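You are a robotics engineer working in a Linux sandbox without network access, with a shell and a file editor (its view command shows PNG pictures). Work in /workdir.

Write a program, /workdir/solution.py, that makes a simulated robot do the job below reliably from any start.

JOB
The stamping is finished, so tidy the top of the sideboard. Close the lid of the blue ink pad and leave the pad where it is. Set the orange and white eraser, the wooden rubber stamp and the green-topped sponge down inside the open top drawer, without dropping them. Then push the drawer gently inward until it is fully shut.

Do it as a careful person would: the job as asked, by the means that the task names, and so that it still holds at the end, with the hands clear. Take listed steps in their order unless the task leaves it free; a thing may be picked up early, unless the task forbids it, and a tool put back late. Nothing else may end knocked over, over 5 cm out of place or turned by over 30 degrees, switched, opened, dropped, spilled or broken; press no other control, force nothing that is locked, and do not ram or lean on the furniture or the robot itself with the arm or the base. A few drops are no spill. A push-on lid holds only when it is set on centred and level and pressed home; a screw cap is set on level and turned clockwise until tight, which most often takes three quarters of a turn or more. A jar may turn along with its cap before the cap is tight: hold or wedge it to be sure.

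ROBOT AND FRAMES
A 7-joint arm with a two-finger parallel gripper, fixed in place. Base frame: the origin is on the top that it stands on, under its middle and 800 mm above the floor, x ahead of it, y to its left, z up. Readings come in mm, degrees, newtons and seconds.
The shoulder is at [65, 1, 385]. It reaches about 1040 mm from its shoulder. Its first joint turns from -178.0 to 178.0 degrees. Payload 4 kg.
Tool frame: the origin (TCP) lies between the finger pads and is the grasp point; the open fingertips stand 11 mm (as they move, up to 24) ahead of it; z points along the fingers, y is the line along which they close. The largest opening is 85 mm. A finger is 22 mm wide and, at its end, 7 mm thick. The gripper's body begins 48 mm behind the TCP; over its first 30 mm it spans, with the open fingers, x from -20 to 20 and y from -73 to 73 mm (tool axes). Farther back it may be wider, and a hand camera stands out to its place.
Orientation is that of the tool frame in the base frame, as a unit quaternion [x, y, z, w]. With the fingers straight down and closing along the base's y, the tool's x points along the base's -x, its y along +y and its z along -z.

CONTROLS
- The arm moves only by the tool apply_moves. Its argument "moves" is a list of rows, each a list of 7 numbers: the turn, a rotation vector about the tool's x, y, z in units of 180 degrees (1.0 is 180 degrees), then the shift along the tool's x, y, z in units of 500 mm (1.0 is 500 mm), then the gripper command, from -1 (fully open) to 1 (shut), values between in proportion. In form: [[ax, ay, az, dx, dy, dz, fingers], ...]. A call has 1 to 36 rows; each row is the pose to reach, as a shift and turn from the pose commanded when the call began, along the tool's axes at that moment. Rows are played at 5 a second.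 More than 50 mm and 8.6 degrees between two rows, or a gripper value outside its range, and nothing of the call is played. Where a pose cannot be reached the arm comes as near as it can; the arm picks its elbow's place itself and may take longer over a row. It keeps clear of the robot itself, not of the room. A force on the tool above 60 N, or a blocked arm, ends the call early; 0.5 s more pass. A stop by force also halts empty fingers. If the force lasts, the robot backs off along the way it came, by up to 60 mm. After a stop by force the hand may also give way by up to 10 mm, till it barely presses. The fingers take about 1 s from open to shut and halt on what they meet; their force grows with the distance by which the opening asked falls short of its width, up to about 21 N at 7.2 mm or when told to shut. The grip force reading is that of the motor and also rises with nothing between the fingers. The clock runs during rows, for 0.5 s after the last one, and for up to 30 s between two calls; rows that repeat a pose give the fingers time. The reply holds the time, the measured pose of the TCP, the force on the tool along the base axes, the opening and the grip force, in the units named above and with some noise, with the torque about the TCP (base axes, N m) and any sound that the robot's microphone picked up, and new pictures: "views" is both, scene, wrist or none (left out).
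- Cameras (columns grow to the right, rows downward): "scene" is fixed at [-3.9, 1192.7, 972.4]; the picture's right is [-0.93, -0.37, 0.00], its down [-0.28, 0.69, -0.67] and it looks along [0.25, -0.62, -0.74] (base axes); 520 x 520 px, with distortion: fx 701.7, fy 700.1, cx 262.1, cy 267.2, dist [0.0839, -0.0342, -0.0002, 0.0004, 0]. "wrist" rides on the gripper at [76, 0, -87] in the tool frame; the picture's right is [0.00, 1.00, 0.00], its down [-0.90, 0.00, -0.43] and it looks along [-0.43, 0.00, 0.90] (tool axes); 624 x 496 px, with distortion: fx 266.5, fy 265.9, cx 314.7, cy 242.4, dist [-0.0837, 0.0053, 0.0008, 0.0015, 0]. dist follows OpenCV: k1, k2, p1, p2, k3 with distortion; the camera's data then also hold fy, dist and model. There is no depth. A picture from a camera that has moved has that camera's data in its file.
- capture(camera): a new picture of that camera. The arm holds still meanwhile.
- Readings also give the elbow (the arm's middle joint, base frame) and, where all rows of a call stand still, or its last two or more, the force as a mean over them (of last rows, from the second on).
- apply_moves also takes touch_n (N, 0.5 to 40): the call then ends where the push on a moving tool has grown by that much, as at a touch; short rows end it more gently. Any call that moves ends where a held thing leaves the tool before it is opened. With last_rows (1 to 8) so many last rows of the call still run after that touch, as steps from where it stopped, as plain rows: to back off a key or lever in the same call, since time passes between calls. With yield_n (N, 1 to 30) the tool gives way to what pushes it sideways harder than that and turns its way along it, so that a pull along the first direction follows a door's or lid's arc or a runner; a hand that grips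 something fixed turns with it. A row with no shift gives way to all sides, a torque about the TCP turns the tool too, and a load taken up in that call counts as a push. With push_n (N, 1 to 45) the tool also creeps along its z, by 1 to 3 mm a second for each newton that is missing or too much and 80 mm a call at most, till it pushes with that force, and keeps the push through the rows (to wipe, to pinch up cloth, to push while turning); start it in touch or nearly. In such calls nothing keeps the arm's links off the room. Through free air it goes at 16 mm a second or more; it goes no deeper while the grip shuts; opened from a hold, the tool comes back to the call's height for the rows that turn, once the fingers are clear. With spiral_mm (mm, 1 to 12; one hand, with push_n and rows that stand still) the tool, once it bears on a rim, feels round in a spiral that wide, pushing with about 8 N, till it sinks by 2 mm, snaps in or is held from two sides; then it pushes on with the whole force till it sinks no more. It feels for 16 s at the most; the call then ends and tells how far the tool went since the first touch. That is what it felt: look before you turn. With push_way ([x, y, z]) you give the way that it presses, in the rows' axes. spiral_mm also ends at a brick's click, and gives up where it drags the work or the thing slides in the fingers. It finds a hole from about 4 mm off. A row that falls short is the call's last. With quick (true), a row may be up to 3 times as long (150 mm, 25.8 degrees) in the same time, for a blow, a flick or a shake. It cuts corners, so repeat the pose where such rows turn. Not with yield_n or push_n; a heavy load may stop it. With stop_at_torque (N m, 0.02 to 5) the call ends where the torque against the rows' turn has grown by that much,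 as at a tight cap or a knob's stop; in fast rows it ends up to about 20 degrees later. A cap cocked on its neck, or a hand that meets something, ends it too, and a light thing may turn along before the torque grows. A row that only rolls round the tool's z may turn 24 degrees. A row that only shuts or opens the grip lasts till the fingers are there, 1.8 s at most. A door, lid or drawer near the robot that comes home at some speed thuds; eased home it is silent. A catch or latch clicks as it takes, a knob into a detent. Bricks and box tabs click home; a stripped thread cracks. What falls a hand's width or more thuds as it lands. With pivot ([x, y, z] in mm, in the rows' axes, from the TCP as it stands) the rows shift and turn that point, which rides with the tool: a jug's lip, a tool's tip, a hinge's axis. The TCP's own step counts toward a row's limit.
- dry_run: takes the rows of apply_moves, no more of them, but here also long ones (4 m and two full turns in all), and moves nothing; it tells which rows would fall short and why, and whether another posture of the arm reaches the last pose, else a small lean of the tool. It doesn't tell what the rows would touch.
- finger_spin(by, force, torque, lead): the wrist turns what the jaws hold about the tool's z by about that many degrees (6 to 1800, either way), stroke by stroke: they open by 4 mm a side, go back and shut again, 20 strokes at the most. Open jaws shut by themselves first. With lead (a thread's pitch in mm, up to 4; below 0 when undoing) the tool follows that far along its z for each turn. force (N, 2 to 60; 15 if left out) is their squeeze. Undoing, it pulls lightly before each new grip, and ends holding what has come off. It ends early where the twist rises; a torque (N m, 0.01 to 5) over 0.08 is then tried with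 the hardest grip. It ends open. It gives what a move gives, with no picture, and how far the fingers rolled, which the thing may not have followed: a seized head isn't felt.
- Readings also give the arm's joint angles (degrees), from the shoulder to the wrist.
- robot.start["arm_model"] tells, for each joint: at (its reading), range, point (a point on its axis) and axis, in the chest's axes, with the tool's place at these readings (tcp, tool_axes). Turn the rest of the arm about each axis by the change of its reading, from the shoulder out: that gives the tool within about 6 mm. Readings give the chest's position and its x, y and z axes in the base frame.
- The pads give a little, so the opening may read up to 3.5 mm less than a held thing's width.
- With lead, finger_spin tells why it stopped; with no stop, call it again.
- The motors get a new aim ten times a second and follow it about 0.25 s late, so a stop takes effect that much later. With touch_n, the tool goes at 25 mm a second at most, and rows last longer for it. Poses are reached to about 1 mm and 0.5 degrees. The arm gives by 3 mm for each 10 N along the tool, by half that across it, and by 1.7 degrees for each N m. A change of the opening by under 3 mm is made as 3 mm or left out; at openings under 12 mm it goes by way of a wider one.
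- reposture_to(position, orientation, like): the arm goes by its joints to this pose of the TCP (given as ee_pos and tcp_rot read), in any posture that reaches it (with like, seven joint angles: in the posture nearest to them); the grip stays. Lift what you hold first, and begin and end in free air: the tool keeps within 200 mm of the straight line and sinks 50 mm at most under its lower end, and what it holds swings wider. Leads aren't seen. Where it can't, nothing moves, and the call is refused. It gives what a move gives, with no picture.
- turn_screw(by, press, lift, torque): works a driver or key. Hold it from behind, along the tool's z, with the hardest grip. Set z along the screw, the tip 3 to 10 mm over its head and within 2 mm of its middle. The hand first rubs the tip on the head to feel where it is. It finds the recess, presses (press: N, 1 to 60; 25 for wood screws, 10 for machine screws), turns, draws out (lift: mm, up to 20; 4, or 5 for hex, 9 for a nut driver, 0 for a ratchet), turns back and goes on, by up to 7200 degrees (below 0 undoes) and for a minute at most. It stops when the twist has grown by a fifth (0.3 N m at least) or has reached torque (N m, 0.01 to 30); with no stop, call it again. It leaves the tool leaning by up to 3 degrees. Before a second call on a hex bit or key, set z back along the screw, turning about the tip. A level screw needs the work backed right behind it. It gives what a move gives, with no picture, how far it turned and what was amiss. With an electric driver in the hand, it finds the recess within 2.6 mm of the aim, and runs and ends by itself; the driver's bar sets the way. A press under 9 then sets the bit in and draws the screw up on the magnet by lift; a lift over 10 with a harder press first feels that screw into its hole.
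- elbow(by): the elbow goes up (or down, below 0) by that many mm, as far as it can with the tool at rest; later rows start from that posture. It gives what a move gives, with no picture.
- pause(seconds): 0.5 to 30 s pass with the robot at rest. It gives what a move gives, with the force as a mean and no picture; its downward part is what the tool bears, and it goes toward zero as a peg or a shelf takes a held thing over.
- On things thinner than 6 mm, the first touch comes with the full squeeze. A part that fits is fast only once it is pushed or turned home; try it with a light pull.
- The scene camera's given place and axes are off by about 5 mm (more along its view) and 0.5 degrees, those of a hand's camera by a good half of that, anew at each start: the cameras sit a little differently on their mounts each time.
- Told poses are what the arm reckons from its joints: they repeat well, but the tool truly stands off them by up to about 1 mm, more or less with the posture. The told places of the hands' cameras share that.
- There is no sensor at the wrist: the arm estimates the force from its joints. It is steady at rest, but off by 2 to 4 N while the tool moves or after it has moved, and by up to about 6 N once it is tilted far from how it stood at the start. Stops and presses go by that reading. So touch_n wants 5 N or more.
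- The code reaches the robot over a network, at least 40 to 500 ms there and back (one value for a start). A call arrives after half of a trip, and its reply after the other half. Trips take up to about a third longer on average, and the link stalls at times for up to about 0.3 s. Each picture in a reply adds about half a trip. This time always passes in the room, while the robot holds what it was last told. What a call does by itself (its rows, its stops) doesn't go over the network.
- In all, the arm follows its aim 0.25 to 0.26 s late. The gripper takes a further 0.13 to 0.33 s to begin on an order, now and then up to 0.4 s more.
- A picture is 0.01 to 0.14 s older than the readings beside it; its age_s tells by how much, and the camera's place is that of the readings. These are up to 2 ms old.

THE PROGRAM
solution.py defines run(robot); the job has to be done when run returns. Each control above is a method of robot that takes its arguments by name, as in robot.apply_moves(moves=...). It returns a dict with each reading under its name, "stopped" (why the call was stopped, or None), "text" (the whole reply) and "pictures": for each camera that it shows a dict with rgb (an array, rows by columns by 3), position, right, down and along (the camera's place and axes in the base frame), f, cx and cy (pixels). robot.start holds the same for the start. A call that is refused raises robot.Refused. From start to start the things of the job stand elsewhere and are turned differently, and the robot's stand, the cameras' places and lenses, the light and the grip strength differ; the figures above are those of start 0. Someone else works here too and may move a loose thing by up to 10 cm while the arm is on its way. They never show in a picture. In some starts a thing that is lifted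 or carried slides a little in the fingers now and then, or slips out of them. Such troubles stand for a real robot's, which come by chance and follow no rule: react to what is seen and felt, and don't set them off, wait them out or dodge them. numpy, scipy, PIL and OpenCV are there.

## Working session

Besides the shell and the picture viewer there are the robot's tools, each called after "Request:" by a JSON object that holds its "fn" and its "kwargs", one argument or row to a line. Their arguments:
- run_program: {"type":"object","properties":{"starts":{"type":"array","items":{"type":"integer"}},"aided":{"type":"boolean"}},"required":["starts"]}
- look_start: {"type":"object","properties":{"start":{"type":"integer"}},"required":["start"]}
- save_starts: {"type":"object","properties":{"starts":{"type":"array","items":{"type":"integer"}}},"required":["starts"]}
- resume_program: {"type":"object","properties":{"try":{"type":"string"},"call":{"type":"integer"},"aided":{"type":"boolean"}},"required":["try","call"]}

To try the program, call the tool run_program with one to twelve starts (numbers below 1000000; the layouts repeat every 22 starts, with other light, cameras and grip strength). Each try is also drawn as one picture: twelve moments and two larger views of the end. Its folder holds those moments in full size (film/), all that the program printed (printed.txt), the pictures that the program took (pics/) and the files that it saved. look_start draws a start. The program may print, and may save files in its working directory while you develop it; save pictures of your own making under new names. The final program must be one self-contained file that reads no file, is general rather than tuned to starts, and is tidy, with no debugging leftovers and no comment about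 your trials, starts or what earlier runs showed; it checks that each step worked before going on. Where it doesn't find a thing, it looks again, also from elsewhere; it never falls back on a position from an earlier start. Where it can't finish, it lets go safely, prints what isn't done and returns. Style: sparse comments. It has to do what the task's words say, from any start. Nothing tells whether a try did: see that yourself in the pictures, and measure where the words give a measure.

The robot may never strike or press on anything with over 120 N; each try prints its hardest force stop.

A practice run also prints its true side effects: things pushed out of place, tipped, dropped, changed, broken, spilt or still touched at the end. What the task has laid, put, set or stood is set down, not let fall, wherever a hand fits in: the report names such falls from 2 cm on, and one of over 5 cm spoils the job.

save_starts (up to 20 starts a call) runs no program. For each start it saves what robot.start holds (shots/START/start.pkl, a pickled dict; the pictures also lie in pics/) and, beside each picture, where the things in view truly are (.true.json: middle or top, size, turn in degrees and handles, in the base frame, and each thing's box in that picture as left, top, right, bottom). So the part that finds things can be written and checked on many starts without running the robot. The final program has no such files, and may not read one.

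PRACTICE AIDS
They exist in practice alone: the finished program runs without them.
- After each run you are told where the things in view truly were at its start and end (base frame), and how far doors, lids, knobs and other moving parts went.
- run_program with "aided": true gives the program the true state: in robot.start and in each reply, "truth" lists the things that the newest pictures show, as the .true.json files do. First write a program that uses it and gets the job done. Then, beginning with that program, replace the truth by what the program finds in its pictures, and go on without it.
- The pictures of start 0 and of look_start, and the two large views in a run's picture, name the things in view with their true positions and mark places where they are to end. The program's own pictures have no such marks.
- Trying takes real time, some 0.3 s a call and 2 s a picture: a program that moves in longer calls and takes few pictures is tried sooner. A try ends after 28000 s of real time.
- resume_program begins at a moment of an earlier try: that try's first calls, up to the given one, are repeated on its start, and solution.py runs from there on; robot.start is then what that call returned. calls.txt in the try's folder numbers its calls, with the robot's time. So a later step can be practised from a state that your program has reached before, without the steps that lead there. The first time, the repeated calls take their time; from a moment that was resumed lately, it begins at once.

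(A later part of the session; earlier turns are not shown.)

```bash
cd /workdir && cat src/c_things.py src/d_plan.py
```

```text
# ---------------------------------------------------------------- what is in the room

class Rest:
    """One way in which a thing can lie, with its grips as (point, the tool's yaw, width)."""

    def __init__(self, parts, tipped=0.0, grips=None, firm=True):
        parts = [(colour, points @ turn("x", tipped).T) for colour, points in parts]
        corners = np.concatenate([points for _, points in parts])
        low, high = corners.min(axis=0), corners.max(axis=0)
        foot = np.r_[(low + high)[:2] / 2, low[2]]
        self.parts = [(colour, points - foot) for colour, points in parts]
        self.size = length, width, height = high - low
        self.firm = firm
        self.grips = grips or [((x, 0.0, height / 2), 0.0, width) for x in length * np.array([0, -0.15, 0.15, -0.29, 0.29])]
        self.end_grips = [] if grips else [((x * length, 0.0, height / 2), 0.0, width) for x in (-0.4, 0.4)]
        if not grips and length < 70:
            self.grips.append(((0.0, 0.0, height / 2), 90.0, length))


def eraser_parts(width, height):
    across = (-width / 2, width / 2)
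    return [(None, block((-31, -28), across, (0, height))), ("orange", block((-28, 10), across, (0, height))),
            (None, block((10, 31), across, (0, height - 2))), ("white", block((10, 31), across, (height - 2, height)))]


SPONGE = [("yellow", rounded(90, 60, (0, 23), 4)), ("green", rounded(90, 60, (24, 32), 4))]
STAMP = [(None, rounded(58, 28, (0, 4), 2)), ("beech", rounded(60, 30, (4, 20), 2)),
         ("beech", drum(8, (20, 48))), ("beech", ball(16, 61))]

SEEN = 0.4

# For each thing: its telling colours, the height at which they show, and the ways it can lie.
THINGS = {
    "eraser": (("orange",), 8, [Rest(eraser_parts(22, 12)), Rest(eraser_parts(12, 22))]),
    "stamp": (("beech",), 35, [Rest(STAMP, 0, [((0.0, 0.0, 61.0), angle, 32.0) for angle in range(0, 180, 30)]),
                               Rest(STAMP, 90, [((0.0, 26.0, 18.0), 90.0, 61.0), ((0.0, -22.0, 16.0), 90.0, 32.0)])]),
    "sponge": (("green", "yellow"), 28, [Rest(SPONGE, tipped, firm=False) for tipped in (0, 90, 180)]),
}


class Thing:
    def __init__(self, name, rest, frame, quality=1.0):
        self.name, self.rest, self.frame, self.quality = name, rest, frame, quality

    def parts(self):
        return [(colour, self.frame.world(points)) for colour, points in self.rest.parts]

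    def solids(self):
        return [post(self.frame, *np.sort(points[:, :2], axis=0).T, points[:, 2].max()) for _, points in self.rest.parts]


def fit_thing(name, rest, views, starts, floor, steps=(8, 8, 16)):
    def paint(place, view):
        return far_first(Thing(name, rest, Frame(*place, floor)).parts(), view)

    place, quality = fit(views, paint, starts, steps)
    thing = Thing(name, rest, Frame(*place, floor))
    thing.quality = quality * explained(thing, views)
    return thing


def explained(thing, views):
    """The share of the thing's colours round it that its outline covers."""
    inside = around = 0
    for view in views:
        patch = np.logical_or.reduce([view.score(colour) > 0.5 for colour in THINGS[thing.name][0]])
        outline = np.zeros_like(view.clear)
        for _, points in thing.parts():
            view.fill(outline, points, 1)
        reach = int(12 * view.focal / np.linalg.norm(thing.frame.origin - view.position)) + 2
        inside += np.count_nonzero(patch & (cv2.dilate(outline, np.ones((3, 3), np.uint8)) > 0))
        around += np.count_nonzero(patch & (cv2.dilate(outline, np.ones((2 * reach + 1,) * 2, np.uint8)) > 0))
    return inside / max(around, 1)


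def find_thing(name, views, floor, allowed):
    """The best match for a thing that lies on a level floor where allowed(point) holds, or None."""
    colours, height, rests = THINGS[name]
    spots = []
    for view in views:
        for point in view.blobs(colours[0], floor + height, 100)[:6]:
            if allowed(point) and all(np.linalg.norm(point - spot) > 30 for spot in spots):
                spots.append(point)
    found = []
    for rest in rests:
        for spot in spots[:8]:
            thing = fit_thing(name, rest, views, [(*spot[:2], yaw) for yaw in range(0, 360, 45)], floor)
            thing.quality *= 1.0 if rest is rests[0] else 0.9
            found += [thing] if allowed(thing.frame.origin) else []
        if found and max(thing.quality for thing in found) > 0.75:
            break
    best = max(found, key=lambda thing: thing.quality, default=None)
    return best if best and best.quality > SEEN else None


def follow(thing, views):
    """The thing fitted anew from where it was, or None if it is not there. Behind the slab it is taken on trust."""
    corners = np.concatenate([points for _, points in thing.parts()])
    rays = np.array([np.linspace(view.position, corners, 60) for view in views])
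    if (SLAB.distance(rays).min(axis=1) < 0).mean() > 0.4:
        return thing
    x, y, floor = thing.frame.origin
    seen = fit_thing(thing.name, thing.rest, views, [(x, y, thing.frame.yaw)], floor, (4, 4, 8))
    near = np.linalg.norm(seen.frame.origin - thing.frame.origin) < 14 and abs(seen.frame.yaw - thing.frame.yaw) < 20
    return seen if near and seen.quality > SEEN else None


class Pad:
    """The ink pad; its frame's y points from the hinge to the front."""

    def __init__(self, x, y, yaw, angle):
        self.frame, self.angle = Frame(x, y, yaw), angle
        self.hinge = np.array([0, -PAD_SIZE[1] / 2, HINGE_HEIGHT])

    def on_lid(self, points, angle=None):
        return self.frame.world(np.asarray(points) @ turn("x", self.angle if angle is None else angle).T + self.hinge)

    def parts(self, view):
        x, y = PAD_SIZE[0] / 2, PAD_SIZE[1] / 2
        body = [("black", self.frame.world(block((-x, x), (-y, y), (0, 9)))),
                ("felt", self.frame.world(block((4 - x, x - 4), (4 - y, y - 4), (9,))))]
        return body + [("black", self.on_lid(block((-x, x), (0, 2 * y), (0, LID_THICKNESS))))]

    def solids(self):
        parts = [self.frame.local(points) for _, points in self.parts(None)]
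        return [post(self.frame, *np.sort(points[:, :2], axis=0).T, points[:, 2].max()) for points in parts]


def fit_pad(views, starts, steps=(8, 8, 12, 12)):
    place, quality = fit(views, lambda place, view: Pad(*place).parts(view), starts, steps)
    return Pad(*place), quality


def find_pad(views, allowed):
    spots = [point for view in views for point in view.blobs("felt", 9, 1500)[:2] if allowed(point)]
    starts = [(*spot[:2], yaw, 100) for spot in spots for yaw in range(0, 360, 30)]
    if not starts:
        return None
    pad, quality = fit_pad(views, starts)
    return pad if quality > 0.55 else None


class Sideboard:
    def __init__(self, x, y, yaw, pulled):
        self.place, self.frame, self.face = (x, y, yaw, pulled), Frame(x, y, yaw), SHUT_FACE + pulled

    def parts(self, view):
        wall = INSIDE_HALF + 19
        box = block((-wall, wall), (max(self.face - 290, -90), self.face - 14), (DRAWER_FLOOR, DRAWER_RIM))
        front = block((-FRONT_HALF, FRONT_HALF), (self.face - FRONT_THICKNESS, self.face), (DRAWER_FLOOR - 15, FRONT_TOP))
        rails = [("lining", block((side * (INSIDE_HALF + 2), side * (INSIDE_HALF + 10)), (0, self.face - FRONT_THICKNESS),
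                                  (DRAWER_RIM, RAIL_TOP - 4))) for side in (1, -1)]
        parts = [*rails, ("lining", box), ("wood", front)]
        if self.frame.local(view.position)[1] < self.face - FRONT_THICKNESS:
            parts.reverse()
        parts += [(None, block((-400, 400), (-300, 0), (-TOP_THICKNESS, 0))),
                  ("wood", block((-160, 160), (-25, 0), (-TOP_THICKNESS, 0)))]
        return [(colour, self.frame.world(points)) for colour, points in parts]

    def solids(self):
        inner, outside = self.face + INSIDE_FRONT, (-FRONT_HALF, FRONT_HALF)
        return [post(self.frame, (-FAR, FAR), (-FAR, 0), 0),
                post(self.frame, outside, (self.face - FRONT_THICKNESS, self.face), FRONT_TOP),
                post(self.frame, outside, (inner, self.face), DRAWER_RIM),
                post(self.frame, (INSIDE_HALF, FRONT_HALF), (0, self.face), RAIL_TOP),
                post(self.frame, (-FRONT_HALF, -INSIDE_HALF), (0, self.face), RAIL_TOP)]

    def wall(self):
        return post(self.frame, (-FAR, FAR), (-FAR, -TOP_DEPTH), FAR)

    def setting(self, view):
        """From -1 to 1: whether there is wood where the top should be, and none on the floor before the drawer."""
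        top = block(range(-300, 201, 25), range(-380, -10, 25), (0,))
        floor = block(range(-600, 601, 60), self.face + np.arange(60, 600, 60), (ROOM_FLOOR,))
        means = []
        for points in (top, floor):
            pixels = view.pixels(self.frame.world(points))[None]
            means.append(sample(view.score("wood"), pixels).sum() / max(sample(view.clear, pixels).sum(), 5))
        return (means[0] - means[1]) / 2

    def on_top(self, point, margin=0.0):
        x, y, _ = self.frame.local(point)
        return -TOP_DEPTH - margin < y < margin and abs(x) < 700

    def in_drawer(self, point):
        x, y, _ = self.frame.local(point)
        return abs(x) < INSIDE_HALF and INSIDE_BACK < y - self.face < INSIDE_FRONT


def fit_sideboard(views, starts, steps):
    place, quality = fit(views, lambda place, view: Sideboard(*place).parts(view), starts, steps, 5)
    return Sideboard(*place), quality


def refit_sideboard(view, board):
    """Fits along the sideboard's own axes, with the top's edge and the drawer's front apart."""
    def moved(x, y, yaw, front):
        return Sideboard(*board.frame.world((x, y, 0))[:2], board.frame.yaw + yaw, board.face - SHUT_FACE + front - y)

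    starts = [(x, 0, 0, 0) for x in (0, -25, 25)]
    return moved(*fit([view], lambda change, view: moved(*change).parts(view), starts, (10, 8, 2, 8), 5)[0])


def find_sideboards(view):
    """Places where the open drawer may be, the likeliest first: a light lining between the top and a front."""
    found = []
    spots = [spot for spot in view.blobs("lining", DRAWER_RIM - 30, 6000) if 320 < np.hypot(*spot[:2]) < 1000]
    for spot, side in itertools.product(spots[:4], (1, -1)):
        frames = [Frame(*Frame(*spot[:2], yaw).world((0, -60, 0))[:2], yaw) for yaw in range(0, 360, 6)]
        bases = [frame.local((0, 0, 0)) for frame in frames]
        starts = [(*frame.origin[:2], frame.yaw, 200) for frame, base in zip(frames, bases)
                  if -TOP_DEPTH < base[1] < 0 < side * base[0]]
        if starts:
            board, quality = fit_sideboard([view], starts, (30, 30, 6, 0))
            found += [(quality + board.setting(view), board)] if board.on_top((0, 0, 0)) else []
    return [board for rank, board in sorted(found, key=lambda item: -item[0]) if rank > 0.7]


def find_cups(views, board):
    """Solids for mugs and glasses, from the rings of their rims."""
    grid = board.frame.world(lattice(np.arange(-560, 560, 2.0), np.arange(-TOP_DEPTH - 20, 20, 2.0), CUP_HEIGHT))
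    x, y, _ = np.moveaxis(lattice(np.arange(-48, 49, 2.0), np.arange(-48, 49, 2.0), 0), -1, 0)
    ring, angle = np.exp(-((np.hypot(x, y) - CUP_RADIUS) / 2.5) ** 2), np.arctan2(y, x)
    ring /= ring.sum()
    votes = seen = 0
    for view in views:
        gx, gy, clear = view.flattened(grid)
        weight = clear / (gx ** 2 + gy ** 2 + 0.02 ** 2)
        votes += cv2.filter2D((gx ** 2 - gy ** 2) * weight, -1, ring * np.cos(2 * angle))
        votes += cv2.filter2D(2 * gx * gy * weight, -1, ring * np.sin(2 * angle))
        seen += cv2.filter2D(clear.astype(np.float32), -1, ring)
    score = votes / np.maximum(seen, 1.0)
    cups = []
    while score.max() > (0.44 if len(views) > 1 else 0.56):
        middle = grid[np.unravel_index(score.argmax(), score.shape)]
        score[np.linalg.norm(grid - middle, axis=-1) < 1.8 * CUP_RADIUS] = 0
        cups.append(cup_solids(middle, views))
    return cups


def cup_solids(middle, views):
    body, handle = drum(CUP_RADIUS + 4, (0, CUP_HEIGHT + 3), 16), block((60, 70), (-5, 5), (30, 70))
    frames = [Frame(*middle[:2], yaw) for yaw in range(0, 360, 6)]
    scores = [sum(view.match([("blue", frame.world(handle)), (None, frame.world(body))])[0] for view in views)
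              for frame in frames]
    frame = frames[np.argmax(scores)]
    solids = [post(frame, (0,), (0,), CUP_HEIGHT + 3, CUP_RADIUS + 3)]
    return solids + ([post(frame, (0, 64), (0,), CUP_HEIGHT - 8, 9)] if max(scores) > 10 else [])


def find_scale(views, board):
    length, width, height = SCALE_SIZE

    def paint(place, view):
        return [("glossy white", Frame(*place).world(rounded(length, width, (height,), 10)))]

    spots = [spot for view in views for spot in view.blobs("glossy white", height, 6000)[:2] if board.on_top(spot)]
    if not spots:
        return []
    place, quality = fit(views, paint, [(*spot[:2], yaw) for spot in spots for yaw in range(0, 180, 45)], (20, 20, 12))
    return [post(Frame(*place), (-length / 2, length / 2), (-width / 2, width / 2), height + 5)] if quality > 0.5 else []


def find_contents(view, board):
    """Solids for what lies on the drawer's floor: raised things, and flat yellow ones."""
    xs, ys = np.arange(14 - INSIDE_HALF, INSIDE_HALF - 14), np.arange(-10, board.face + INSIDE_FRONT - 20)
    grid = board.frame.world(lattice(xs, ys, DRAWER_FLOOR + 5))
    gx, gy, _ = view.flattened(grid)
    flat = (sample(view.score("yellow"), view.pixels(grid)) > 0).astype(np.uint8)
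    flat = cv2.morphologyEx(flat, cv2.MORPH_CLOSE, np.ones((21, 21), np.uint8))
    raised = (np.hypot(gx, gy) > 0.027) & (cv2.dilate(flat, np.ones((11, 11), np.uint8)) == 0)
    raised = cv2.morphologyEx(raised.astype(np.uint8), cv2.MORPH_CLOSE, np.ones((15, 15), np.uint8))

    def solids(mask, height, halo):
        outlines, _ = cv2.findContours(mask, cv2.RETR_EXTERNAL, cv2.CHAIN_APPROX_SIMPLE)
        boxes = [cv2.minAreaRect(outline) for outline in outlines if cv2.contourArea(outline) > 120]
        return [post(Frame(*board.frame.world((xs[0] + x, ys[0] + y, 0))[:2], board.frame.yaw + yaw),
                     (halo - length / 2, length / 2 - halo), (halo - width / 2, width / 2 - halo), DRAWER_FLOOR + height)
                for (x, y), (length, width), yaw in boxes]

    return solids(raised, 20, 3), solids(flat, 20, 0)


# ---------------------------------------------------------------- planning

SHOULDER, UPPER_ARM, FOREARM, WRIST = np.array([60.0, 0.0, 385.0]), 421.0, 314.0, 311.0
CAMERA, PUSHER = np.array([76.0, 0.0, -86.7]), np.array([-11.0, 0.0, fingertip(0)])
PITCHES, STEEP_PITCHES = (0, 12, -12, 22, -22, 32, -32), (44, -45, 54, 63)
LEAST_GAP = 4.0


def outline_points(corners, spacing=11.0):
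    corners = np.array(corners, float)
    steps = [np.linspace(a, b, int(np.linalg.norm(b - a) / spacing) + 1, endpoint=False)
             for a, b in zip(corners, corners[1:])]
    return np.concatenate(steps + [corners[-1:]])


@functools.lru_cache(maxsize=None)
def hand_points(opening):
< truncated lines 301-322 >
...ef between(poses, step, turn_step):
    """Evenly spaced poses from each of these to the next, without the first."""
    path = []
    for a, b in zip(poses, poses[1:]):
        count = max(np.linalg.norm(b[:3] - a[:3]) / step, np.linalg.norm(b[3:] - a[3:]) / turn_step, 1)
        path += list(np.linspace(a, b, int(np.ceil(count)) + 1)[1:])


def carried(poses, points):
    """Points that ride with the tool, at each of the poses."""
    poses = np.asarray(poses, float)
    return points @ np.swapaxes(tool_axes(poses), -1, -2) + poses[..., None, :3]


def clearance(points, solids):
    return np.min([solid.distance(points).min(axis=-1) for solid in solids], axis=0)


def shoulder_to_wrist(poses):
    return poses[..., :3] - WRIST * tool_axes(poses)[..., 2] - SHOULDER


def azimuth(poses):
    return heading(np.moveaxis(shoulder_to_wrist(poses), -1, 0))


def unwound(poses, middle=0.0):
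    """The same poses, with the yaw that keeps the last joint nearest to its middle."""
    poses = np.array(poses, float)
    poses[..., 3] = azimuth(poses) + middle + wrap(poses[..., 3] - azimuth(poses) - middle)
    return poses


def limits(poses):
    """How much the arm's stretch has to spare, and how far the hand is twisted."""
    poses = np.asarray(poses, float)
    span = np.linalg.norm(shoulder_to_wrist(poses), axis=-1)
    return np.minimum(UPPER_ARM + FOREARM - 12 - span, span - 252), poses[..., 3] - azimuth(poses)


def forearm(poses):
    """With the elbow up: the level direction from the shoulder to the wrist, and the forearm's slope in radians."""
    line = shoulder_to_wrist(poses)
    span, out = np.linalg.norm(line, axis=-1), np.linalg.norm(line[..., :2], axis=-1)
    dip = np.arccos(np.clip((FOREARM ** 2 + span ** 2 - UPPER_ARM ** 2) / (2 * FOREARM * span), -1, 1))
    return line * (1, 1, 0) / out[..., None], np.arctan2(line[..., 2], out) - dip


def bend(poses):
    """How far the wrist is bent inward. Near zero it can flip over."""
    (outward, slope), fingers = forearm(poses), tool_axes(poses)[..., 2]
    return np.degrees(slope - np.arctan2(fingers[..., 2], (fingers * outward).sum(axis=-1)))


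def elbow_room(poses, wall):
    """How near the wall the elbow may come.

    It swings aside as the hand gets much twisted, and into line with the hand as the wrist gets straight.
    """
    (outward, slope), fingers = forearm(poses), tool_axes(poses)[..., 2]
    wrist, twist = poses[..., :3] - WRIST * fingers, np.abs(wrap(limits(poses)[1]))
    upright = wall.distance(wrist - FOREARM * np.cos(slope)[..., None] * outward) - 1.5 * np.maximum(twist - 120, 0)
    return np.minimum(upright, wall.distance(wrist - FOREARM * fingers) + 6 * np.maximum(bend(poses) - 10, 0))


def reachable(path, middle):
    spare, twist = limits(path)
    twist = np.abs(twist - middle)
    return spare.min() > -5 and twist.max() < max(168, twist[0] + 3, twist[-1] + 3)


def strain(poses):
    """A cost for poses near the limits of the arm; beyond them it is huge."""
    spare, twist = limits(poses)
    twist = np.abs(wrap(twist))
    return 0.01 * twist + 0.6 * np.maximum(twist - 152, 0) + 0.1 * np.maximum(25 - spare, 0) + 100 * (spare < 0)


def effort(poses, wall):
    return strain(poses) + 0.08 * np.maximum(150 - elbow_room(poses, wall), 0)


def comfort(gap, enough):
    """A merit for a clearance: it grows quickly up to enough, then hardly; too little is ruled out."""
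    return np.minimum(gap, enough) + 0.1 * np.minimum(gap, 3 * enough) - np.where(gap < LEAST_GAP, 100, 0)


def ranked(items, merits):
    return [items[k] for k in np.argsort(-np.asarray(merits), kind="stable") if merits[k] > -50]


def way_out(pose, points):
    """The pose drawn back, level and along the fingers, until these points can rise past the robot's slab."""
    poses = pose - np.sign(pose[4]) * np.arange(0, 200, 10)[:, None] * np.r_[turn("z", pose[3])[:, 0], 0, 0, 0]
    if clearance(carried(pose, points), [UNDER_SLAB]) > 2:
        return pose
    return poses[np.argmax(clearance(carried(poses, points), [UNDER_SLAB]) > 14)]


class Grasp:
    """A pose of the tool in the frame of a thing, so that the thing stays level wherever it is taken.

    With a skew the fingers come at the thing a little askew and turn it as they shut.
    Foam is only pinched, since a full grip would fold it.
    """

    def __init__(self, rest, point, yaw, width, pitch, skew=0):
        self.rest, self.point, self.width, self.skew = rest, np.array(point), width, skew
        self.opening = min(width + 22 + abs(skew) / 3, FULL_OPENING)
        self.release = min(width + 14, FULL_OPENING)
        self.squeeze = 0.0 if rest.firm else 0.72 * width
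        axes = tool_axes((0, 0, 0, yaw, pitch, 0))
        tip = fingertip(self.squeeze or width)
        position = self.point - (tip - min(point[2], 23)) * axes[:, 2]
        lowest = position[2] + tip * axes[2, 2] - 11 * abs(axes[2, 0])
        position[2] += max((2.0 if rest.firm else 4.0) - lowest, 0)
        self.local = np.r_[position, yaw, pitch, 0]
        self.kind = rest, yaw, pitch
        x, y, height = rest.size / (2, 2, 1)
        foot = outline_points([(x, y, 0), (-x, y, 0), (-x, -y, 0), (x, -y, 0), (x, y, 0)], 16)
        self.load = (np.r_[foot, drum(min(y, 17), (0.8 * height,), 8)] - position) @ axes
        self.cost = 0.15 * abs(pitch) + 0.25 * abs(point[0]) + 0.25 * abs(skew) + (4 if width > rest.size[1] + 5 else 0)

    def pickup(self, frame):
        turned = Frame(*frame.world(self.point)[:2], frame.yaw + self.skew, frame.origin[2])
        position = turned.world(self.local[:3] - self.point * (1, 1, 0))
        return unwound(np.r_[position, self.local[3:] + (turned.yaw, 0, 0)])

    def entry(self, frame):
        return way_out(self.pickup(frame), np.r_[hand_points(self.opening), self.load])

    def gap(self, thing, solids):
        """The least room that the hand has on its way in to the thing, and the thing on its way out."""
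        pose, entry = self.pickup(thing.frame), self.entry(thing.frame)
        way, hand = between([entry, pose], 15, 5), np.r_[hand_points(self.opening), hand_points(self.width)]
        if clearance(carried(way, hand_points(self.opening)), thing.solids()).min() < 2:
            return 0
        hauled = clearance(carried(way[:-2], self.load), solids).min() if len(way) > 2 else FAR
        return min(clearance(carried(way, hand), solids).min(), clearance(carried(entry, hand), [*solids, UNDER_SLAB]),
                   clearance(carried(entry, self.load), [UNDER_SLAB]) + 8, hauled)

    def thing_frame(self, pose, floor):
        yaw = pose[3] - self.local[3]
        return Frame(*(pose[:3] - turn("z", yaw) @ self.local[:3])[:2], yaw, floor)


def all_grasps(rest, awkward):
    """Awkward grasps are good enough to bring a thing into the open, but not to stow it."""
    grips, pitches, skews = rest.grips, PITCHES, (0, 20, -20)
    if awkward:
        grips, pitches, skews = grips + rest.end_grips, pitches + STEEP_PITCHES, range(-40, 41, 10)
    for (point, yaw, width), flip, pitch in itertools.product(grips, (0, 180), pitches):
        for skew in skews if width < 25 else (0,):
            yield Grasp(rest, point, yaw + flip, width, pitch, skew)


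def plan_grasps(thing, grasps, solids, wall, failed):
    """The grasps that there is room for with their merits, the best first; kinds that have failed count for less."""
    options = []
    for grasp in grasps:
        pose = grasp.pickup(thing.frame)
        if clearance(carried(pose, hand_points(grasp.opening)), solids) >= LEAST_GAP:
            ascent = np.array([pose, *(raised(grasp.entry(thing.frame), by) for by in (0, 60, 120))])
            cost = grasp.cost + effort(ascent, wall).max() + 5 * failed.count(grasp.kind)
            options.append((grasp, comfort(grasp.gap(thing, solids), 14) - cost))
    return ranked(options, [merit for _, merit in options])


def plan_spots(grasp, frame, area, solids, kept=(), shunned=()):
    """Tool poses that set the thing down in an area of a frame, the best first, and the best merit.

    The thing also stays out of the kept solids, and off the shunned ones if that comes cheap.
    """
    hand = hand_points(grasp.release)
    (x0, x1), (y0, y1), floor = area

    def poses(places):
        x, y, yaw = np.moveaxis(np.asarray(places, float), -1, 0)
        position = frame.world(np.stack([x, y, 0 * x + floor + grasp.local[2]], axis=-1))
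        return np.concatenate([position, np.stack([yaw + frame.yaw, 0 * x + grasp.local[4], 0 * x], axis=-1)], axis=-1)

    def merit(places):
        pose = poses(places)
        load = carried(pose, grasp.load)
        gap = np.minimum(clearance(carried(pose, hand), solids), clearance(load, [*solids, *kept]))
        overlap = np.clip(-clearance(load, shunned), 0, 20) if shunned else 0
        outside = np.any((places[..., :2] < (x0, y0)) | (places[..., :2] > (x1, y1)), axis=-1)
        return np.minimum(gap, 14) + 0.1 * np.minimum(gap, 40) - strain(pose) - 0.1 * overlap - 200 * outside, gap

    grid = block(np.linspace(x0, x1, 11), np.linspace(y0, y1, 6), range(0, 360, 30))
    starts = grid[np.argsort(-merit(grid)[0])[:5]]
    found = sorted((climb(lambda place: merit(place)[0], start, (12, 10, 12), 2) for start in starts), key=lambda f: -f[1])
    found = [(place, value) for place, value in found if merit(place)[1] >= LEAST_GAP and value > -50]
    return [unwound(poses(place)) for place, _ in found], (found[0][1] if found else -np.inf)


def plan_open_spots(grasp, pose, board, solids):
    """Tool poses not far from this one that set the thing down on the top with room round it, the best first."""
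    points = board.frame.world(block(range(-280, 241, 40), range(-280, -69, 35), grasp.local[2:3]))
    poses = np.array([np.r_[point, pose[3] + by, grasp.local[4:]] for point in points for by in (0, -30, 30)])
    room = clearance(carried(poses, grasp.load), solids)
    gaps = np.minimum(clearance(carried(poses, hand_points(grasp.release)), solids), room)
    costs = effort(poses, board.wall()) + 0.02 * np.linalg.norm(poses - pose, axis=1)
    return ranked(poses, comfort(gaps, 14) + 0.3 * np.minimum(room, 60) - costs)[:20]


def room_for(grasp, pose):
    """Solids round the thing and the lower part of the hand at a pose."""
    frame = Frame(*pose[:2], pose[3], pose[2] - grasp.local[2])
    points = frame.local(carried(pose, np.r_[hand_points(grasp.release), grasp.load]))
    layers = [(low, points[points[:, 2] < high]) for low, high in ((-50, 35), (35, 90))]
    return [Solid(frame, (*layer[:, :2].min(axis=0), low), (*layer[:, :2].max(axis=0), FAR), 4) for low, layer in layers]


def plan_routes(start, goal, points, solids, lowest, hubs, allowed):
    """Ways up, across and down to a goal, the lowest first; the hand may stop at a hub to turn."""
    ends = [at_height(start, 400), at_height(goal, 400)]
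    wanted = min(24.0, clearance(carried(ends, points), solids).min() - 2)
    for height in np.arange(max(start[2], goal[2], lowest), 380, 25):
        first, last = at_height(start, height), at_height(goal, height)
        ways = [[first, last]]
        for hub in sorted(hubs, key=lambda hub: np.linalg.norm(hub - first[:3]) + np.linalg.norm(hub - last[:3])):
            before, after = np.r_[hub[:2], first[2:]], np.r_[hub[:2], last[2:]]
            ways += [[first, before, last], [first, after, last], [first, before, after, last]]
        for way in ways:
            path = between(way, 25, 10)
            if allowed(path) and clearance(carried(path, points), solids).min() >= wanted:
                yield way + [goal]


def plan_lid_pushes(pad, solids):
    """Paths on which the shut fingertips push the lid over from behind, the best first."""
    radius = PAD_SIZE[1] - 12
    arc = [(radius * np.cos(a), HINGE_HEIGHT + radius * np.sin(a))
           for a in np.radians(np.linspace(min(pad.angle + 30, 90), 25, 6))]
    if pad.angle > 70:
        _, y, z = pad.frame.local(pad.on_lid((0, PAD_SIZE[1], LID_THICKNESS)))
        arc = [(min(y - pad.hinge[1] - 10, -10), min(z - 8, arc[0][1])), (-5, min(z - 8, arc[0][1]))] + arc[1:]
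    arc.append((arc[-1][0], PAD_SIZE[2] + 3))
    tips = block((-11, 11), (-7.5, 7.5), (fingertip(0),))
    paths, costs = [], []
    for x, yaw, pitch in itertools.product((0, -20, 20, -38, 38), range(0, 360, 30), (0, 15, -15, 30, -30)):
        corners = tips @ tool_axes((0, 0, 0, yaw, pitch, 0)).T
        lead = np.array([corners[:, 0].mean(), corners[:, 1].max(), corners[:, 2].min()])
        points = pad.frame.world([(x, pad.hinge[1] + y, z) for y, z in arc] - lead)
        path = np.c_[points, np.tile((pad.frame.yaw + yaw, pitch, 0), (len(arc), 1))]
        path[:, 3] = unwound(path[0])[3]
        paths.append(path)
        costs.append(0.1 * abs(x) + 0.15 * abs(pitch) + (1.5 if yaw % 90 else 0))
    checked = np.array(paths)[:, (0, len(arc) // 2, -1)]
    gaps = clearance(carried(checked, hand_points(0)), solids).min(axis=1)
    return ranked(paths, comfort(gaps, 18) - strain(checked).max(axis=1) - costs)


def plan_vantages(point, height, solids):
    """Poses from which the camera sees a point: from a height above it, or from the side under the robot's slab."""
    shifts = block((0, -40, 40, -90, 90), (0, -40, 40, -90, 90), (0,))
    angles = block(range(0, 360, 30), (10, 25), (0,))
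    if overhung(point):
        outward = heading(point - (SLAB.low + SLAB.high) / 2)
        point, height = point + 210 * turn("z", outward)[:, 0], 130
        angles = block((outward, outward - 25, outward + 25), (-32,), (0,))
    poses = np.array([np.r_[np.r_[point[:2], height] + shift, angle] for shift in shifts for angle in angles])
    poses[:, :2] -= (tool_axes(poses) @ CAMERA)[:, :2]
    gaps = clearance(carried(poses, hand_points(FULL_OPENING)), solids)
    offsets = np.repeat(np.linalg.norm(shifts, axis=1), len(angles))
    costs = 2 * strain(poses) + 0.3 * np.maximum(20 - bend(poses), 0) + 0.12 * offsets
    return ranked(unwound(poses), comfort(gaps - 15, 15) - costs)


def plan_drawer_push(board):
    """Poses that carry the shut fingertips from before the open drawer's front to past its shut place.

    The hand leans outward, as it has to under the top's overhang, wherever the reach allows it.
    """
    toward_robot = np.sign(board.frame.local((0, 0, 0))[0])
    faces = np.r_[np.arange(board.face + 22, SHUT_FACE + 30, -30), SHUT_FACE - 25]
    for x in toward_robot * np.array([0, 50, 100, 150]):
        path = []
        for y in faces:
            options = np.array([np.r_[board.frame.world((x, y, FRONT_TOP - 38)), board.frame.yaw + 90, -lean, 0]
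                                for lean in range(38, 11, -2)])
            options[:, :3] -= tool_axes(options) @ PUSHER
            path += list(options[strain(options) < 3][:1])
        if len(path) == len(faces) and path[-1][4] < -35:
            path = np.array(path)
            path[:, 3] = unwound(path[0])[3]
            yield path
```

```bash
cd /workdir && cat src/e_arm.py src/f_job.py
```

```text
# ---------------------------------------------------------------- the arm

class Arm:
    def __init__(self, robot):
        self.robot, self.asked, self.wall = robot, FULL_OPENING, None
        self.read(robot.start)

    def read(self, reply):
        self.axes = Rotation.from_quat(reply["tcp_rot"]).as_matrix()
        yaw, pitch, roll = Rotation.from_matrix(self.axes).as_euler("ZYX", degrees=True)
        self.pose = np.r_[reply["ee_pos"], yaw, -pitch, wrap(roll - 180)]
        self.joints = np.array(reply["joint angles"])
        self.pose = unwound(self.pose, self.joints[4] + self.joints[6])
        self.flip = 180 * np.sign(self.joints[4]) if abs(self.joints[4]) > 90 and self.joints[5] < 0 else 0
        self.opening, self.grip = reply["opening"], reply["gripper_force"]
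        self.elbow, self.heard = np.array(reply["elbow"]), reply.get("heard") or ""
        self.force = np.array(reply["ft_force"])  # dev
        open("trace.txt", "a").write(f"{reply['time']:.1f} {self.pose.round().tolist()} q {np.round(reply['joint angles']).tolist()} w {round(float(self.wall.distance(np.array(reply['elbow'])))) if self.wall else 0} f {self.force.tolist()} o {self.opening} {self.grip} {self.heard} {str(reply.get('stopped'))[:70]}\n".replace(".0,", ",").replace(".0]", "]"))  # dev
        return reply.get("stopped")

    def rows(self, path):
        turns = Rotation.from_matrix(self.axes.T @ tool_axes(path)).as_rotvec() / np.pi
        for before, after in zip(turns, turns[1:]):
            if np.linalg.norm(after - before) > 1:
                after *= 1 - 2 / np.linalg.norm(after)
        shifts = (path[:, :3] - self.pose[:3]) @ self.axes / 500
        return np.c_[turns, shifts, np.full(len(path), 1 - 2 * self.asked / FULL_OPENING)].tolist()

    def can(self, poses):
        path = between([self.pose, *poses], 60, 20)
        path = path[np.unique(np.linspace(0, len(path) - 1, 36).round().astype(int))]
        text = self.robot.dry_run(moves=self.rows(path))["text"]
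        if "fall short" in text: open("trace.txt", "a").write(f"DRY {self.pose.round()} {poses[-1].round()} {len(poses)} {text[:300]}\n")  # dev
        return "fall short" not in text

    def wall_gap(self, point):
        return self.wall.distance(point) if self.wall else FAR

    def move(self, poses, step=35.0, touch=None, smooth=False):
        """Goes through the poses, resting at each unless smooth. Returns why it was stopped, or None.

        The elbow swings as the arm sees fit, so no call is long enough to bring it to the wall.
        """
        poses = np.array([self.pose, *poses])
        poses[1:, 3] -= 360 * np.round((poses[1, 3] - poses[0, 3]) / 360)
        path, swing = between(poses if smooth else np.repeat(poses, 2, axis=0)[1:], step, 7), 0.7
        if self.wall and elbow_room(path, self.wall).min() < 170:
            path, swing = between([self.pose, *path], 8, 1.5), 3.0
        options = {"touch_n": touch} if touch else {}
        while len(path):
            gap = self.wall_gap(self.elbow)
            lengths = np.linalg.norm(np.diff(np.r_[[self.pose], path], axis=0) * (1, 1, 1, 5, 9, 9), axis=1)
            count = np.clip(np.searchsorted(swing * np.cumsum(lengths), gap - 70), 1, 36)
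            stopped = self.read(self.robot.apply_moves(moves=self.rows(path[:count]), **options))
            if stopped:
                return stopped
            path = path[count:]
            self.closest = min(getattr(self, "closest", 999), self.wall_gap(self.elbow))  # dev
            if self.pose[2] > 0:
                self.raise_elbow()
            if self.wall_gap(self.elbow) < min(75, gap - 2):
                return "the elbow is too near the wall"
        return None

    def go(self, poses, step=35.0, **options):
        stopped = self.move(poses, step, **options)
        if stopped:
            raise Setback(stopped)
        if np.linalg.norm(self.pose[:3] - poses[-1][:3]) > 8:
            raise Setback("the arm fell short of its goal")

    def fingers(self, opening):
        self.asked = opening
        self.read(self.robot.apply_moves(moves=[[0] * 6 + [1 - 2 * opening / FULL_OPENING]] * 3))

    def wait(self, seconds):
        self.read(self.robot.pause(seconds=seconds))

    def flip_back(self):
        like = self.joints * (1, 1, 1, 1, 1, -1, 1) + (0, 0, 0, 0, -self.flip, 0, self.flip)
        stopped = self.read(self.robot.reposture_to(position=self.pose[:3].tolist(), like=like.tolist(),
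                                                    orientation=Rotation.from_matrix(self.axes).as_quat().tolist()))
        if stopped:
            raise Setback(stopped)

    def raise_elbow(self):
        """Brings the elbow back over the line from shoulder to wrist, unless that takes it near the wall."""
        side = np.cross(UP, shoulder_to_wrist(self.pose))
        offset = side * ((self.elbow - SHOULDER) @ side) / (side @ side)
        now, then = self.wall_gap(self.elbow), self.wall_gap(self.elbow - offset)
        if np.linalg.norm(offset) > (20 if now < 130 else 45) and then > min(now, 150):
            self.read(self.robot.elbow(by=200))


# ---------------------------------------------------------------- the job

HOVER, CARRY_GAP = 150.0, 45.0
ATTEMPTS = 7


class Job:
    def __init__(self, robot):
        self.robot, self.arm = robot, Arm(robot)
        self.white, self.shift = white_point(robot.start["pictures"]["wrist"]["rgb"]), np.zeros(3)
        self.board = self.pad = self.chosen = self.held = self.lost_at = None
        self.targets, self.failed = [], []
        self.things, self.stowed = {}, {}
        self.cups, self.scale, self.contents, self.flat = [], [], [], []

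    # ---- looking

    def shot(self):
        return self.robot.capture(camera="wrist")["pictures"]["wrist"], self.arm.pose, self.arm.opening

    def view(self, shot=None, zoom=1.0):
        picture, pose, opening = shot or self.shot()
        hidden = [carried(pose, part) for part in finger_parts(opening)] + ROBOT_OUTLINE
        return View(picture, self.white, self.shift, hidden, zoom)

    def top_solids(self, without=None):
        loose = [thing for name, thing in {**self.things, "pad": self.pad}.items() if thing and name != without]
        return [*ROBOT, self.board.wall(), *self.scale, *itertools.chain(*self.cups, *(thing.solids() for thing in loose))]

    def drawer_solids(self):
        return [*self.board.solids(), *self.contents, *itertools.chain(*(thing.solids() for thing in self.stowed.values()))]

    def solids(self):
        return [UNDER_SLAB, *self.top_solids(), *self.drawer_solids()]

    def note(self, views):
        """Takes in what the views show of the top."""
        for name in THINGS:
            if name not in self.stowed and not (name in self.things and follow(self.things[name], views)):
                found = find_thing(name, views, 0, self.board.on_top)
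                if found:
                    self.things[name] = found
        for cup in find_cups(views, self.board):
            if all(np.linalg.norm(cup[0].frame.origin - known[0].frame.origin) > 15 for known in self.cups):
                if len(views) == 1: print("new cup", cup[0].frame.origin.round())  # dev
                self.cups.append(cup)

    def look_over(self, point, height):
        self.arm.fingers(FULL_OPENING)
        self.travel(plan_vantages(point, height, self.solids())[:6])
        return self.view()

    def search(self, found, near=None):
        """Looks over the top from one place after another, until found(view) gives something."""
        base = self.board.frame.local((0, 0, 0))[0]
        places = list(self.board.frame.world(block(base - np.sign(base) * np.array((400, 580, 260, 740)), (-90, -310), (0,))))
        places += filter(self.board.on_top, np.array([(100, 160, 0), (30, 190, 0), (110, -60, 0)], float))
        if near is not None:
            places = sorted([near, *places], key=lambda place: np.linalg.norm((place - near)[:2]))
        for place in places:
            try:
                result = found(self.look_over(place, 230))
            except Setback:
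                continue
            if result:
                return result
        return None

    def away(self, x, y, z, pitch, turned=0):
        """A pose over the sideboard with the camera facing away from the robot; x counts away from it too."""
        side = -np.sign(self.board.frame.local((0, 0, 0))[0])
        yaw = self.board.frame.yaw + 90 + side * (turned - 90)
        return unwound(np.r_[self.board.frame.world((side * x, y, z)), yaw, pitch, 0])

    def drawer_candidates(self):
        scene = self.robot.start["pictures"]["scene"]
        yield from find_sideboards(View(scene, white_point(scene["rgb"]), zoom=0.5))[:3]
        home = at_height(self.arm.pose, 360)
        for twist in (120, 40, -40, -120):
            self.arm.go([at_height(self.arm.pose, 360), np.r_[home[:3], azimuth(home) + twist, 0, 0]])
            yield from find_sideboards(self.view(zoom=0.5))[:1]

    def find_drawer(self):
        """Goes over each place where the drawer seems to be, until the hand's camera confirms one."""
        for self.board in self.drawer_candidates():
            try:
                self.travel([self.away(-60, 90, 230, 15)], 230)
            except Setback:
                continue
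            shot = self.shot()
            self.white = white_point(shot[0]["rgb"])
            view, rough = self.view(shot, 0.7), self.board.frame
            starts = [(*rough.world((x, 0, 0))[:2], rough.yaw, 200) for x in (0, -60, 60)]
            self.board, quality = fit_sideboard([view], starts, (20, 20, 4, 20))
            if quality > 0.5 and self.board.setting(view) > 0.4 and self.board.on_top((0, 0, 0)):
                return shot
        raise Setback("the open drawer was not found")

    def shots_of_top(self):
        base, shots = -abs(self.board.frame.local((0, 0, 0))[0]), []
        for ahead, pitch in ((540, 15), (370, 0)):
            self.travel([self.away(base + ahead, -170, 300, pitch)])
            shots.append(self.shot())
        return shots

    def survey(self):
        self.arm.fingers(FULL_OPENING)
        shots = [self.find_drawer()]
        self.travel([self.away(40, 90, 230, 15, turned) for turned in (165, 140, -140)])
        shots += [self.shot(), *self.shots_of_top()]
        tools = [(picture["position"] - tool_axes(pose) @ CAMERA, tool_axes(pose)) for picture, pose, _ in shots]
        self.shift = mount_shift([View(picture, self.white) for picture, _, _ in shots], tools)
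        views = [self.view(shot) for shot in shots]
        self.board = Sideboard(*np.mean([refit_sideboard(view, self.board).place for view in views[:2]], axis=0))
        self.contents, self.flat = find_contents(views[0], self.board)
        self.scale = find_scale(views, self.board)
        self.pad = find_pad(views, self.board.on_top)
        self.note(views)

    # ---- moving

    def travel(self, goals, lowest=HOVER):
        """Goes to the first of the goals that a clear way leads to, and returns its number."""
        if self.arm.flip and not self.held:
            self.right_wrist()
        return self.take_route(goals, lowest)

    def moving_points(self):
        return np.r_[hand_points(self.held.width), self.held.load] if self.held else hand_points(self.arm.asked)

    def take_route(self, goals, lowest):
        points, solids = self.moving_points(), self.solids()
        hubs = self.board.frame.world(block((-200, -100, 0, 100), (-200, -70, 60), (0,)))
        self.arm.wall = self.board.wall()
        for number, goal in enumerate(goals):
            routes = plan_routes(self.arm.pose, unwound(goal, self.arm.flip), points, solids, lowest, hubs, self.allowed)
            for route in itertools.islice(routes, 5):
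                if self.arm.can(route):
                    self.arm.go(route, 25 if self.held else 40)
                    return number
        raise NoWay("no clear way was found")

    def allowed(self, path):
        """A load stays over the furniture, except where it comes out from under the slab; an empty hand keeps its wrist bent."""
        room = elbow_room(path, self.board.wall())
        if not reachable(path, self.arm.flip) or room.min() < min(100, room[0] - 10):
            return False
        if not self.held:
            return bend(path).min() > 8
        points = [self.held.thing_frame(pose, 0).origin for pose in path]
        return all(self.board.on_top(point, 5) or self.board.in_drawer(point) or UNDER_SLAB.distance(point) < 90
                   for point in points)

    def right_wrist(self):
        """Turns a flipped wrist back, in the free air over the drawer."""
        x, y, z = self.away(-60, 90, 240, 0)[:3]
        outward = heading((x, y) - SHOULDER[:2])
        self.take_route([np.r_[x, y, z, outward + self.arm.flip / 2, 0, -self.arm.flip / 9]], HOVER)
        if self.arm.flip:
            self.arm.flip_back()

    def rise(self, height=HOVER, step=25):
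        if self.arm.pose[2] < height - 5:
            clear = way_out(self.arm.pose, self.moving_points())
            self.arm.move([raised(clear, 3), at_height(clear, height)], step)

    def feel_down(self, pose, early):
        """Goes down until it meets something at most early mm above the pose, and tells whether it did.

        A light touch that comes early may be the joints' friction, so it is tried again more firmly.
        """
        for force in (5, 10, 10, 10):
            before = self.arm.pose[2]
            if not self.arm.move([raised(pose, -10)], 2.0, touch=force):
                return False
            self.check_hold()
            above = self.arm.pose[2] - pose[2]
            if above < min(early, 5) or force > 5 and before - self.arm.pose[2] < 2:
                return above < early
        return False

    # ---- the lid

    def refit_pad(self, view):
        """The pad as a view shows it, whether or not it is still in its place, or None."""
        self.note([view])
        x, y, _ = self.pad.frame.origin
        pad, quality = fit_pad([view], [(x, y, self.pad.frame.yaw, angle) for angle in (2, 30, 70, 105)], (6, 6, 6, 10))
        print("pad", round(pad.angle), round(quality, 2), end="; ")  # dev
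        inked = find_pad([view], self.board.on_top)
        if inked and np.linalg.norm(inked.frame.origin - pad.frame.origin) > 10:
            return inked
        return pad if quality > 0.5 else inked

    def look_at_pad(self):
        """Looks from above the hinge, from where both sides of the lid are seen."""
        return self.refit_pad(self.look_over(self.pad.frame.world(self.pad.hinge + (0, -25, 0)), 190))

    def close_lid(self):
        known = self.pad
        self.pad = self.pad and self.look_at_pad()
        if not self.pad:
            self.pad = known
            self.pad = self.search(lambda view: find_pad([view], self.board.on_top)) or known
            self.pad = self.pad and (self.look_at_pad() or self.pad)
        if not self.pad:
            raise Setback("the ink pad was not found")
        paths = plan_lid_pushes(self.pad, self.top_solids("pad"))[:8]
        self.arm.fingers(0)
        path = paths[self.travel([at_height(path[0], HOVER) for path in paths])]
        seen = self.refit_pad(self.view())
        if seen and np.abs(seen.frame.world(seen.hinge) - self.pad.frame.world(self.pad.hinge)).max() > 12:
            self.pad = seen
            raise Setback("the ink pad has moved")
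        self.arm.go([raised(path[0], 25)], 25)
        self.arm.go([path[0]], 5, touch=10)
        self.arm.go(list(path[1:-1]), 6, smooth=True)
        pressed = self.feel_down(path[-1], 3)
        print("lid", pressed, round(self.arm.pose[2] - path[-1][2], 1), self.arm.heard)  # dev
        self.rise()
        seen = self.look_at_pad()
        self.pad = seen or self.pad
        if not pressed or seen and seen.angle > 12:
            raise Setback("the lid is not shut")
        self.pad.angle = 0

    # ---- the three things

    def drawer_area(self):
        return (35 - INSIDE_HALF, INSIDE_HALF - 35), (20, self.board.face + INSIDE_FRONT - 20), DRAWER_FLOOR

    def spots(self, grasp, kept):
        return plan_spots(grasp, self.board.frame, self.drawer_area(), self.drawer_solids(), kept, self.flat)

    def open_spots(self):
        return plan_open_spots(self.held, self.arm.pose, self.board, [UNDER_SLAB, *self.top_solids()])

    def room_for_sponge(self):
        """The sponge comes last and is the hardest to fit in, so its place is kept free."""
        rest = THINGS["sponge"][2][0]
        options = [(*self.spots(grasp, ()), grasp) for grasp in (Grasp(rest, *rest.grips[0], pitch) for pitch in PITCHES[:3])]
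        poses, _, grasp = max(options, key=lambda option: option[1] - option[2].cost)
        return room_for(grasp, poses[0]) if poses else []

    def grasps(self, thing, awkward=False):
        solids = self.top_solids(thing.name)
        return plan_grasps(thing, all_grasps(thing.rest, awkward), solids, self.board.wall(), self.failed)

    def plan(self, thing):
        """Grasps with their spots in the drawer; if there are none, or they keep failing, grasps without any."""
        direct = len(self.failed) not in (3, 5) and self.plan_direct(thing)[:6]
        return direct or [(grasp, []) for grasp, _ in self.grasps(thing, awkward=True)[:16]]

    def plan_direct(self, thing):
        """Grasps that also let the thing be set down in the drawer, the best first, each with its spots there."""
        grasps = self.grasps(thing)
        last = thing.name == "sponge" or "sponge" in self.stowed
        for kept in ([],) if last else (self.room_for_sponge(), []):
            tried, plans = {}, []
            for grasp, merit in grasps:
                if plans and max(plan[0] for plan in plans) > merit + 11:
                    break
                key = tuple(grasp.local.round())
                if key not in tried and sum(other[4] == key[4] for other in tried) < (5 if thing.name == "stamp" else 2):
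                    tried[key] = self.spots(grasp, kept)
                spots, room = tried.get(key, ([], 0))
                plans += [(merit + room, grasp, spots)] if spots else []
            if plans:
                return [plan[1:] for plan in sorted(plans, key=lambda plan: -plan[0])]
        return []

    def look_round(self):
        """Takes in the top afresh, forgetting cups that are no longer where they were."""
        self.arm.fingers(FULL_OPENING)
        views = [self.view(shot) for shot in self.shots_of_top()]
        self.cups = []
        self.note(views)

    def search_for(self, name):
        def found(view):
            self.note([view])
            return self.things.get(name)

        if name in self.things and overhung(self.things[name].frame.origin):
            self.forget(name)
        return self.things.get(name) or self.search(found, self.lost_at)

    def forget(self, name):
        self.lost_at = self.things.pop(name).frame.origin

    def approach(self, name):
        """Brings the open fingers round the thing, looking on the way. Returns the grasp and its spots.

        The hand shades the thing from close by, so a close look that fails is heeded only once.
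        """
        doubted = False
        for _ in range(6):
            thing = self.search_for(name)
            if not thing:
                raise Setback(f"the {name} was not found")
            plans = self.plan(thing)
            if not plans:
                self.look_round()
                raise Setback(f"there is no room to take the {name}")
            self.arm.fingers(FULL_OPENING)
            grasp, spots = plans[self.travel([at_height(grasp.entry(thing.frame), HOVER) for grasp, _ in plans])]
            self.chosen, view = grasp.kind, self.view()
            thing = follow(thing, [view])
            if thing:
                self.things[name] = thing
            else:
                print(name, "not there")  # dev
                self.forget(name)
            self.note([view])
            if not thing or grasp.gap(thing, self.top_solids(name)) < LEAST_GAP / 2:
                if thing: print(name, "tight")  # dev
                continue
            entry = grasp.entry(thing.frame)
            self.arm.fingers(grasp.opening)
            self.arm.go([at_height(entry, HOVER), raised(entry, thing.rest.size[2] - grasp.point[2] + 45)], 25)
            near = follow(thing, [self.view()])
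            print(name, "q %.2f" % thing.quality, near and "%.2f %s" % (near.quality, (near.frame.origin - thing.frame.origin)[:2].round(1)), "p", grasp.local[4], "sk", grasp.skew, "w", round(grasp.width), "" if spots else (thing.frame.origin.round(), round(thing.frame.yaw), entry.round()))  # dev
            if near or doubted:
                thing = self.things[name] = near or thing
                entry = grasp.entry(thing.frame)
                self.arm.go([at_height(entry, self.arm.pose[2]), entry, grasp.pickup(thing.frame)], 5, touch=10)
                if doubted or follow(thing, [self.view()]):
                    return grasp, spots
            print(name, "doubted")  # dev
            doubted = True
            self.rise()
        raise Setback(f"the {name} could not be approached")

    def holding(self):
        if self.held.rest.firm:
            return -9 < self.arm.opening - self.held.width < (5 if self.targets else 25)
        return self.arm.grip > 2

    def check_hold(self):
        if self.held and not self.holding():
            raise Setback("the grip is empty")

    def take(self, name):
        grasp, spots = self.approach(name)
        self.arm.fingers(grasp.squeeze)
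        print(name, "grip", self.arm.opening, self.arm.grip)  # dev
        self.held, self.targets = grasp, list(spots)
        if not self.holding():
            self.release()
            raise Setback(f"the {name} is not in the grip")
        del self.things[name]
        self.rise(grasp.local[2] + CARRY_GAP, 10)
        self.check_hold()

    def release(self):
        self.arm.fingers(min(max(self.held.release, self.arm.opening + 14), FULL_OPENING))
        self.held = None
        self.rise(self.arm.pose[2] + 40, 8)
        self.rise(110)

    def set_down(self, poses):
        """Sets the held thing down by one of these poses, which is then used up. Returns the thing's frame."""
        height = self.held.local[2] + CARRY_GAP
        try:
            pose = poses.pop(self.travel([at_height(pose, height) for pose in poses], height))
        except NoWay:
            poses.clear()
            raise
        self.check_hold()
        self.arm.go([raised(pose, 35)], 10, touch=15)
        self.check_hold()
        if not self.feel_down(pose, 25):
            raise Setback("it did not come to rest where the floor should be")
        print("down", self.board.frame.local(pose[:3])[:2].round(), round(wrap(pose[3] - self.board.frame.yaw)), round(self.arm.pose[2] - pose[2], 1), self.arm.opening, self.arm.grip)  # dev
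        frame = self.held.thing_frame(self.arm.pose, pose[2] - self.held.local[2])
        self.release()
        return frame

    def see_in_drawer(self, name):
        """Looks into the drawer, from up to three places, and tells whether the thing lies there."""
        for x, y in ((-30, 90), (-30, 190), (80, 60)):
            view = self.look_over(self.board.frame.world((x, y, 0)), 130)
            found = name in self.stowed and follow(self.stowed[name], [view])
            found = found or find_thing(name, [view], DRAWER_FLOOR, self.board.in_drawer)
            if found:
                self.stowed[name] = found
                print(name, "in drawer", self.board.frame.local(found.frame.origin)[:2].round(), round(found.quality, 2))  # dev
                return True
        return False

    def stow(self, name):
        if not self.held and name not in self.things and self.lost_at is not None:
            self.note([self.look_over(self.lost_at, 200)])
        if not self.held and name not in self.things and self.see_in_drawer(name):
            return
        if not self.held:
            self.take(name)
        rest = self.held.rest
        if not self.targets:
            self.things[name] = Thing(name, rest, self.set_down(self.open_spots()))
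            raise Setback(f"the {name} does not go into the drawer as it was held")
        self.stowed[name] = Thing(name, rest, self.set_down(self.targets))
        if not self.see_in_drawer(name):
            felt = self.stowed.pop(name)
            if self.search_for(name):
                raise Setback(f"the {name} is still on the top")
            self.stowed[name] = felt

    # ---- the drawer

    def pushed_to(self, pose=None):
        return self.board.frame.local(carried(self.arm.pose if pose is None else pose, np.array([PUSHER]))[0])[1]

    def push_home(self, path):
        """Pushes slowly to the end stop, and harder only while the catch has not been heard."""
        for part, step in ((path[1:-1][:2], 4), (path[3:-1], 8)):
            stopped = len(part) and self.arm.move(list(part), step, smooth=True)
            if stopped:
                raise Setback(stopped)
        for force in (12, 17, 22):
            stopped = self.arm.move([path[-1]], 1.5, touch=force)
            print("drawer", bool(stopped), round(self.pushed_to(), 1), self.arm.heard, self.arm.force)  # dev
            if "click" in self.arm.heard:
                break
        if not stopped or self.pushed_to() > SHUT_FACE + (20 if "click" in self.arm.heard else 8):
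            raise Setback("the drawer did not come home")

    def shut_drawer(self):
        self.arm.fingers(0)
        paths = list(plan_drawer_push(self.board))
        path = paths[self.travel([at_height(path[0], 90) for path in paths], 90)]
        self.arm.go([path[0]], 20)
        try:
            self.push_home(path)
        finally:
            self.board.face = np.clip(self.pushed_to(), SHUT_FACE, self.board.face)
            behind = [pose for pose in path if self.pushed_to(pose) > self.board.face + 40]
            back = behind[-1] if behind else path[0]
            self.arm.move([back, at_height(back, 120)], 20)

    # ---- setbacks

    def recover(self):
        """Notes whether the thing is still in the fingers, and gets clear."""
        self.failed.append(self.chosen)
        self.arm.wait(0.5)
        if self.held and not self.holding():
            self.held, self.lost_at = None, self.arm.pose[:3]
        self.arm.raise_elbow()
        self.rise(self.held.local[2] + CARRY_GAP if self.held else HOVER)

    def let_go(self):
        """Sets what is still held down on the top, or failing that lowers it until it rests on something."""
        try:
            self.set_down(self.open_spots())
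        except (Setback, self.robot.Refused):
            self.recover()
            if self.held and self.arm.move([at_height(self.arm.pose, DRAWER_FLOOR)], 4, touch=6):
                self.release()

    def attempt(self, step, *arguments):
        """Tries a step until it works. Returns what stood in its way, or None."""
        self.failed, self.lost_at = [], None
        for _ in range(ATTEMPTS):
            try:
                return step(*arguments)
            except (Setback, self.robot.Refused) as setback:
                trouble = str(setback)
                print("SETBACK", step.__name__, *arguments, trouble[:200], self.arm.pose.round(), self.arm.opening)  # dev
            self.recover()
        if self.held:
            self.let_go()
        return trouble


def run(robot):
    job = Job(robot)
    trouble = job.attempt(job.survey)
    if trouble:
        print(f"Nothing is done: {trouble}.")
        return
    print("survey", job.board.frame.origin[:2].round(), round(job.board.frame.yaw, 1), round(job.board.face), len(job.things), len(job.cups), job.shift.round(1))  # dev
    troubles = {"closing the lid": job.attempt(job.close_lid)}
    # What is left on the top gets a second turn, with the other things out of its way.
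    for names in (THINGS, job.things):
        for name in list(names):
            troubles[f"putting the {name} away"] = job.attempt(job.stow, name)
    troubles["shutting the drawer"] = "things are left on the top" if job.things else job.attempt(job.shut_drawer)
    print("elbow", round(float(job.arm.closest)))  # dev
    for step, trouble in troubles.items():
        if trouble:
            print(f"Not done: {step} ({trouble}).")
```

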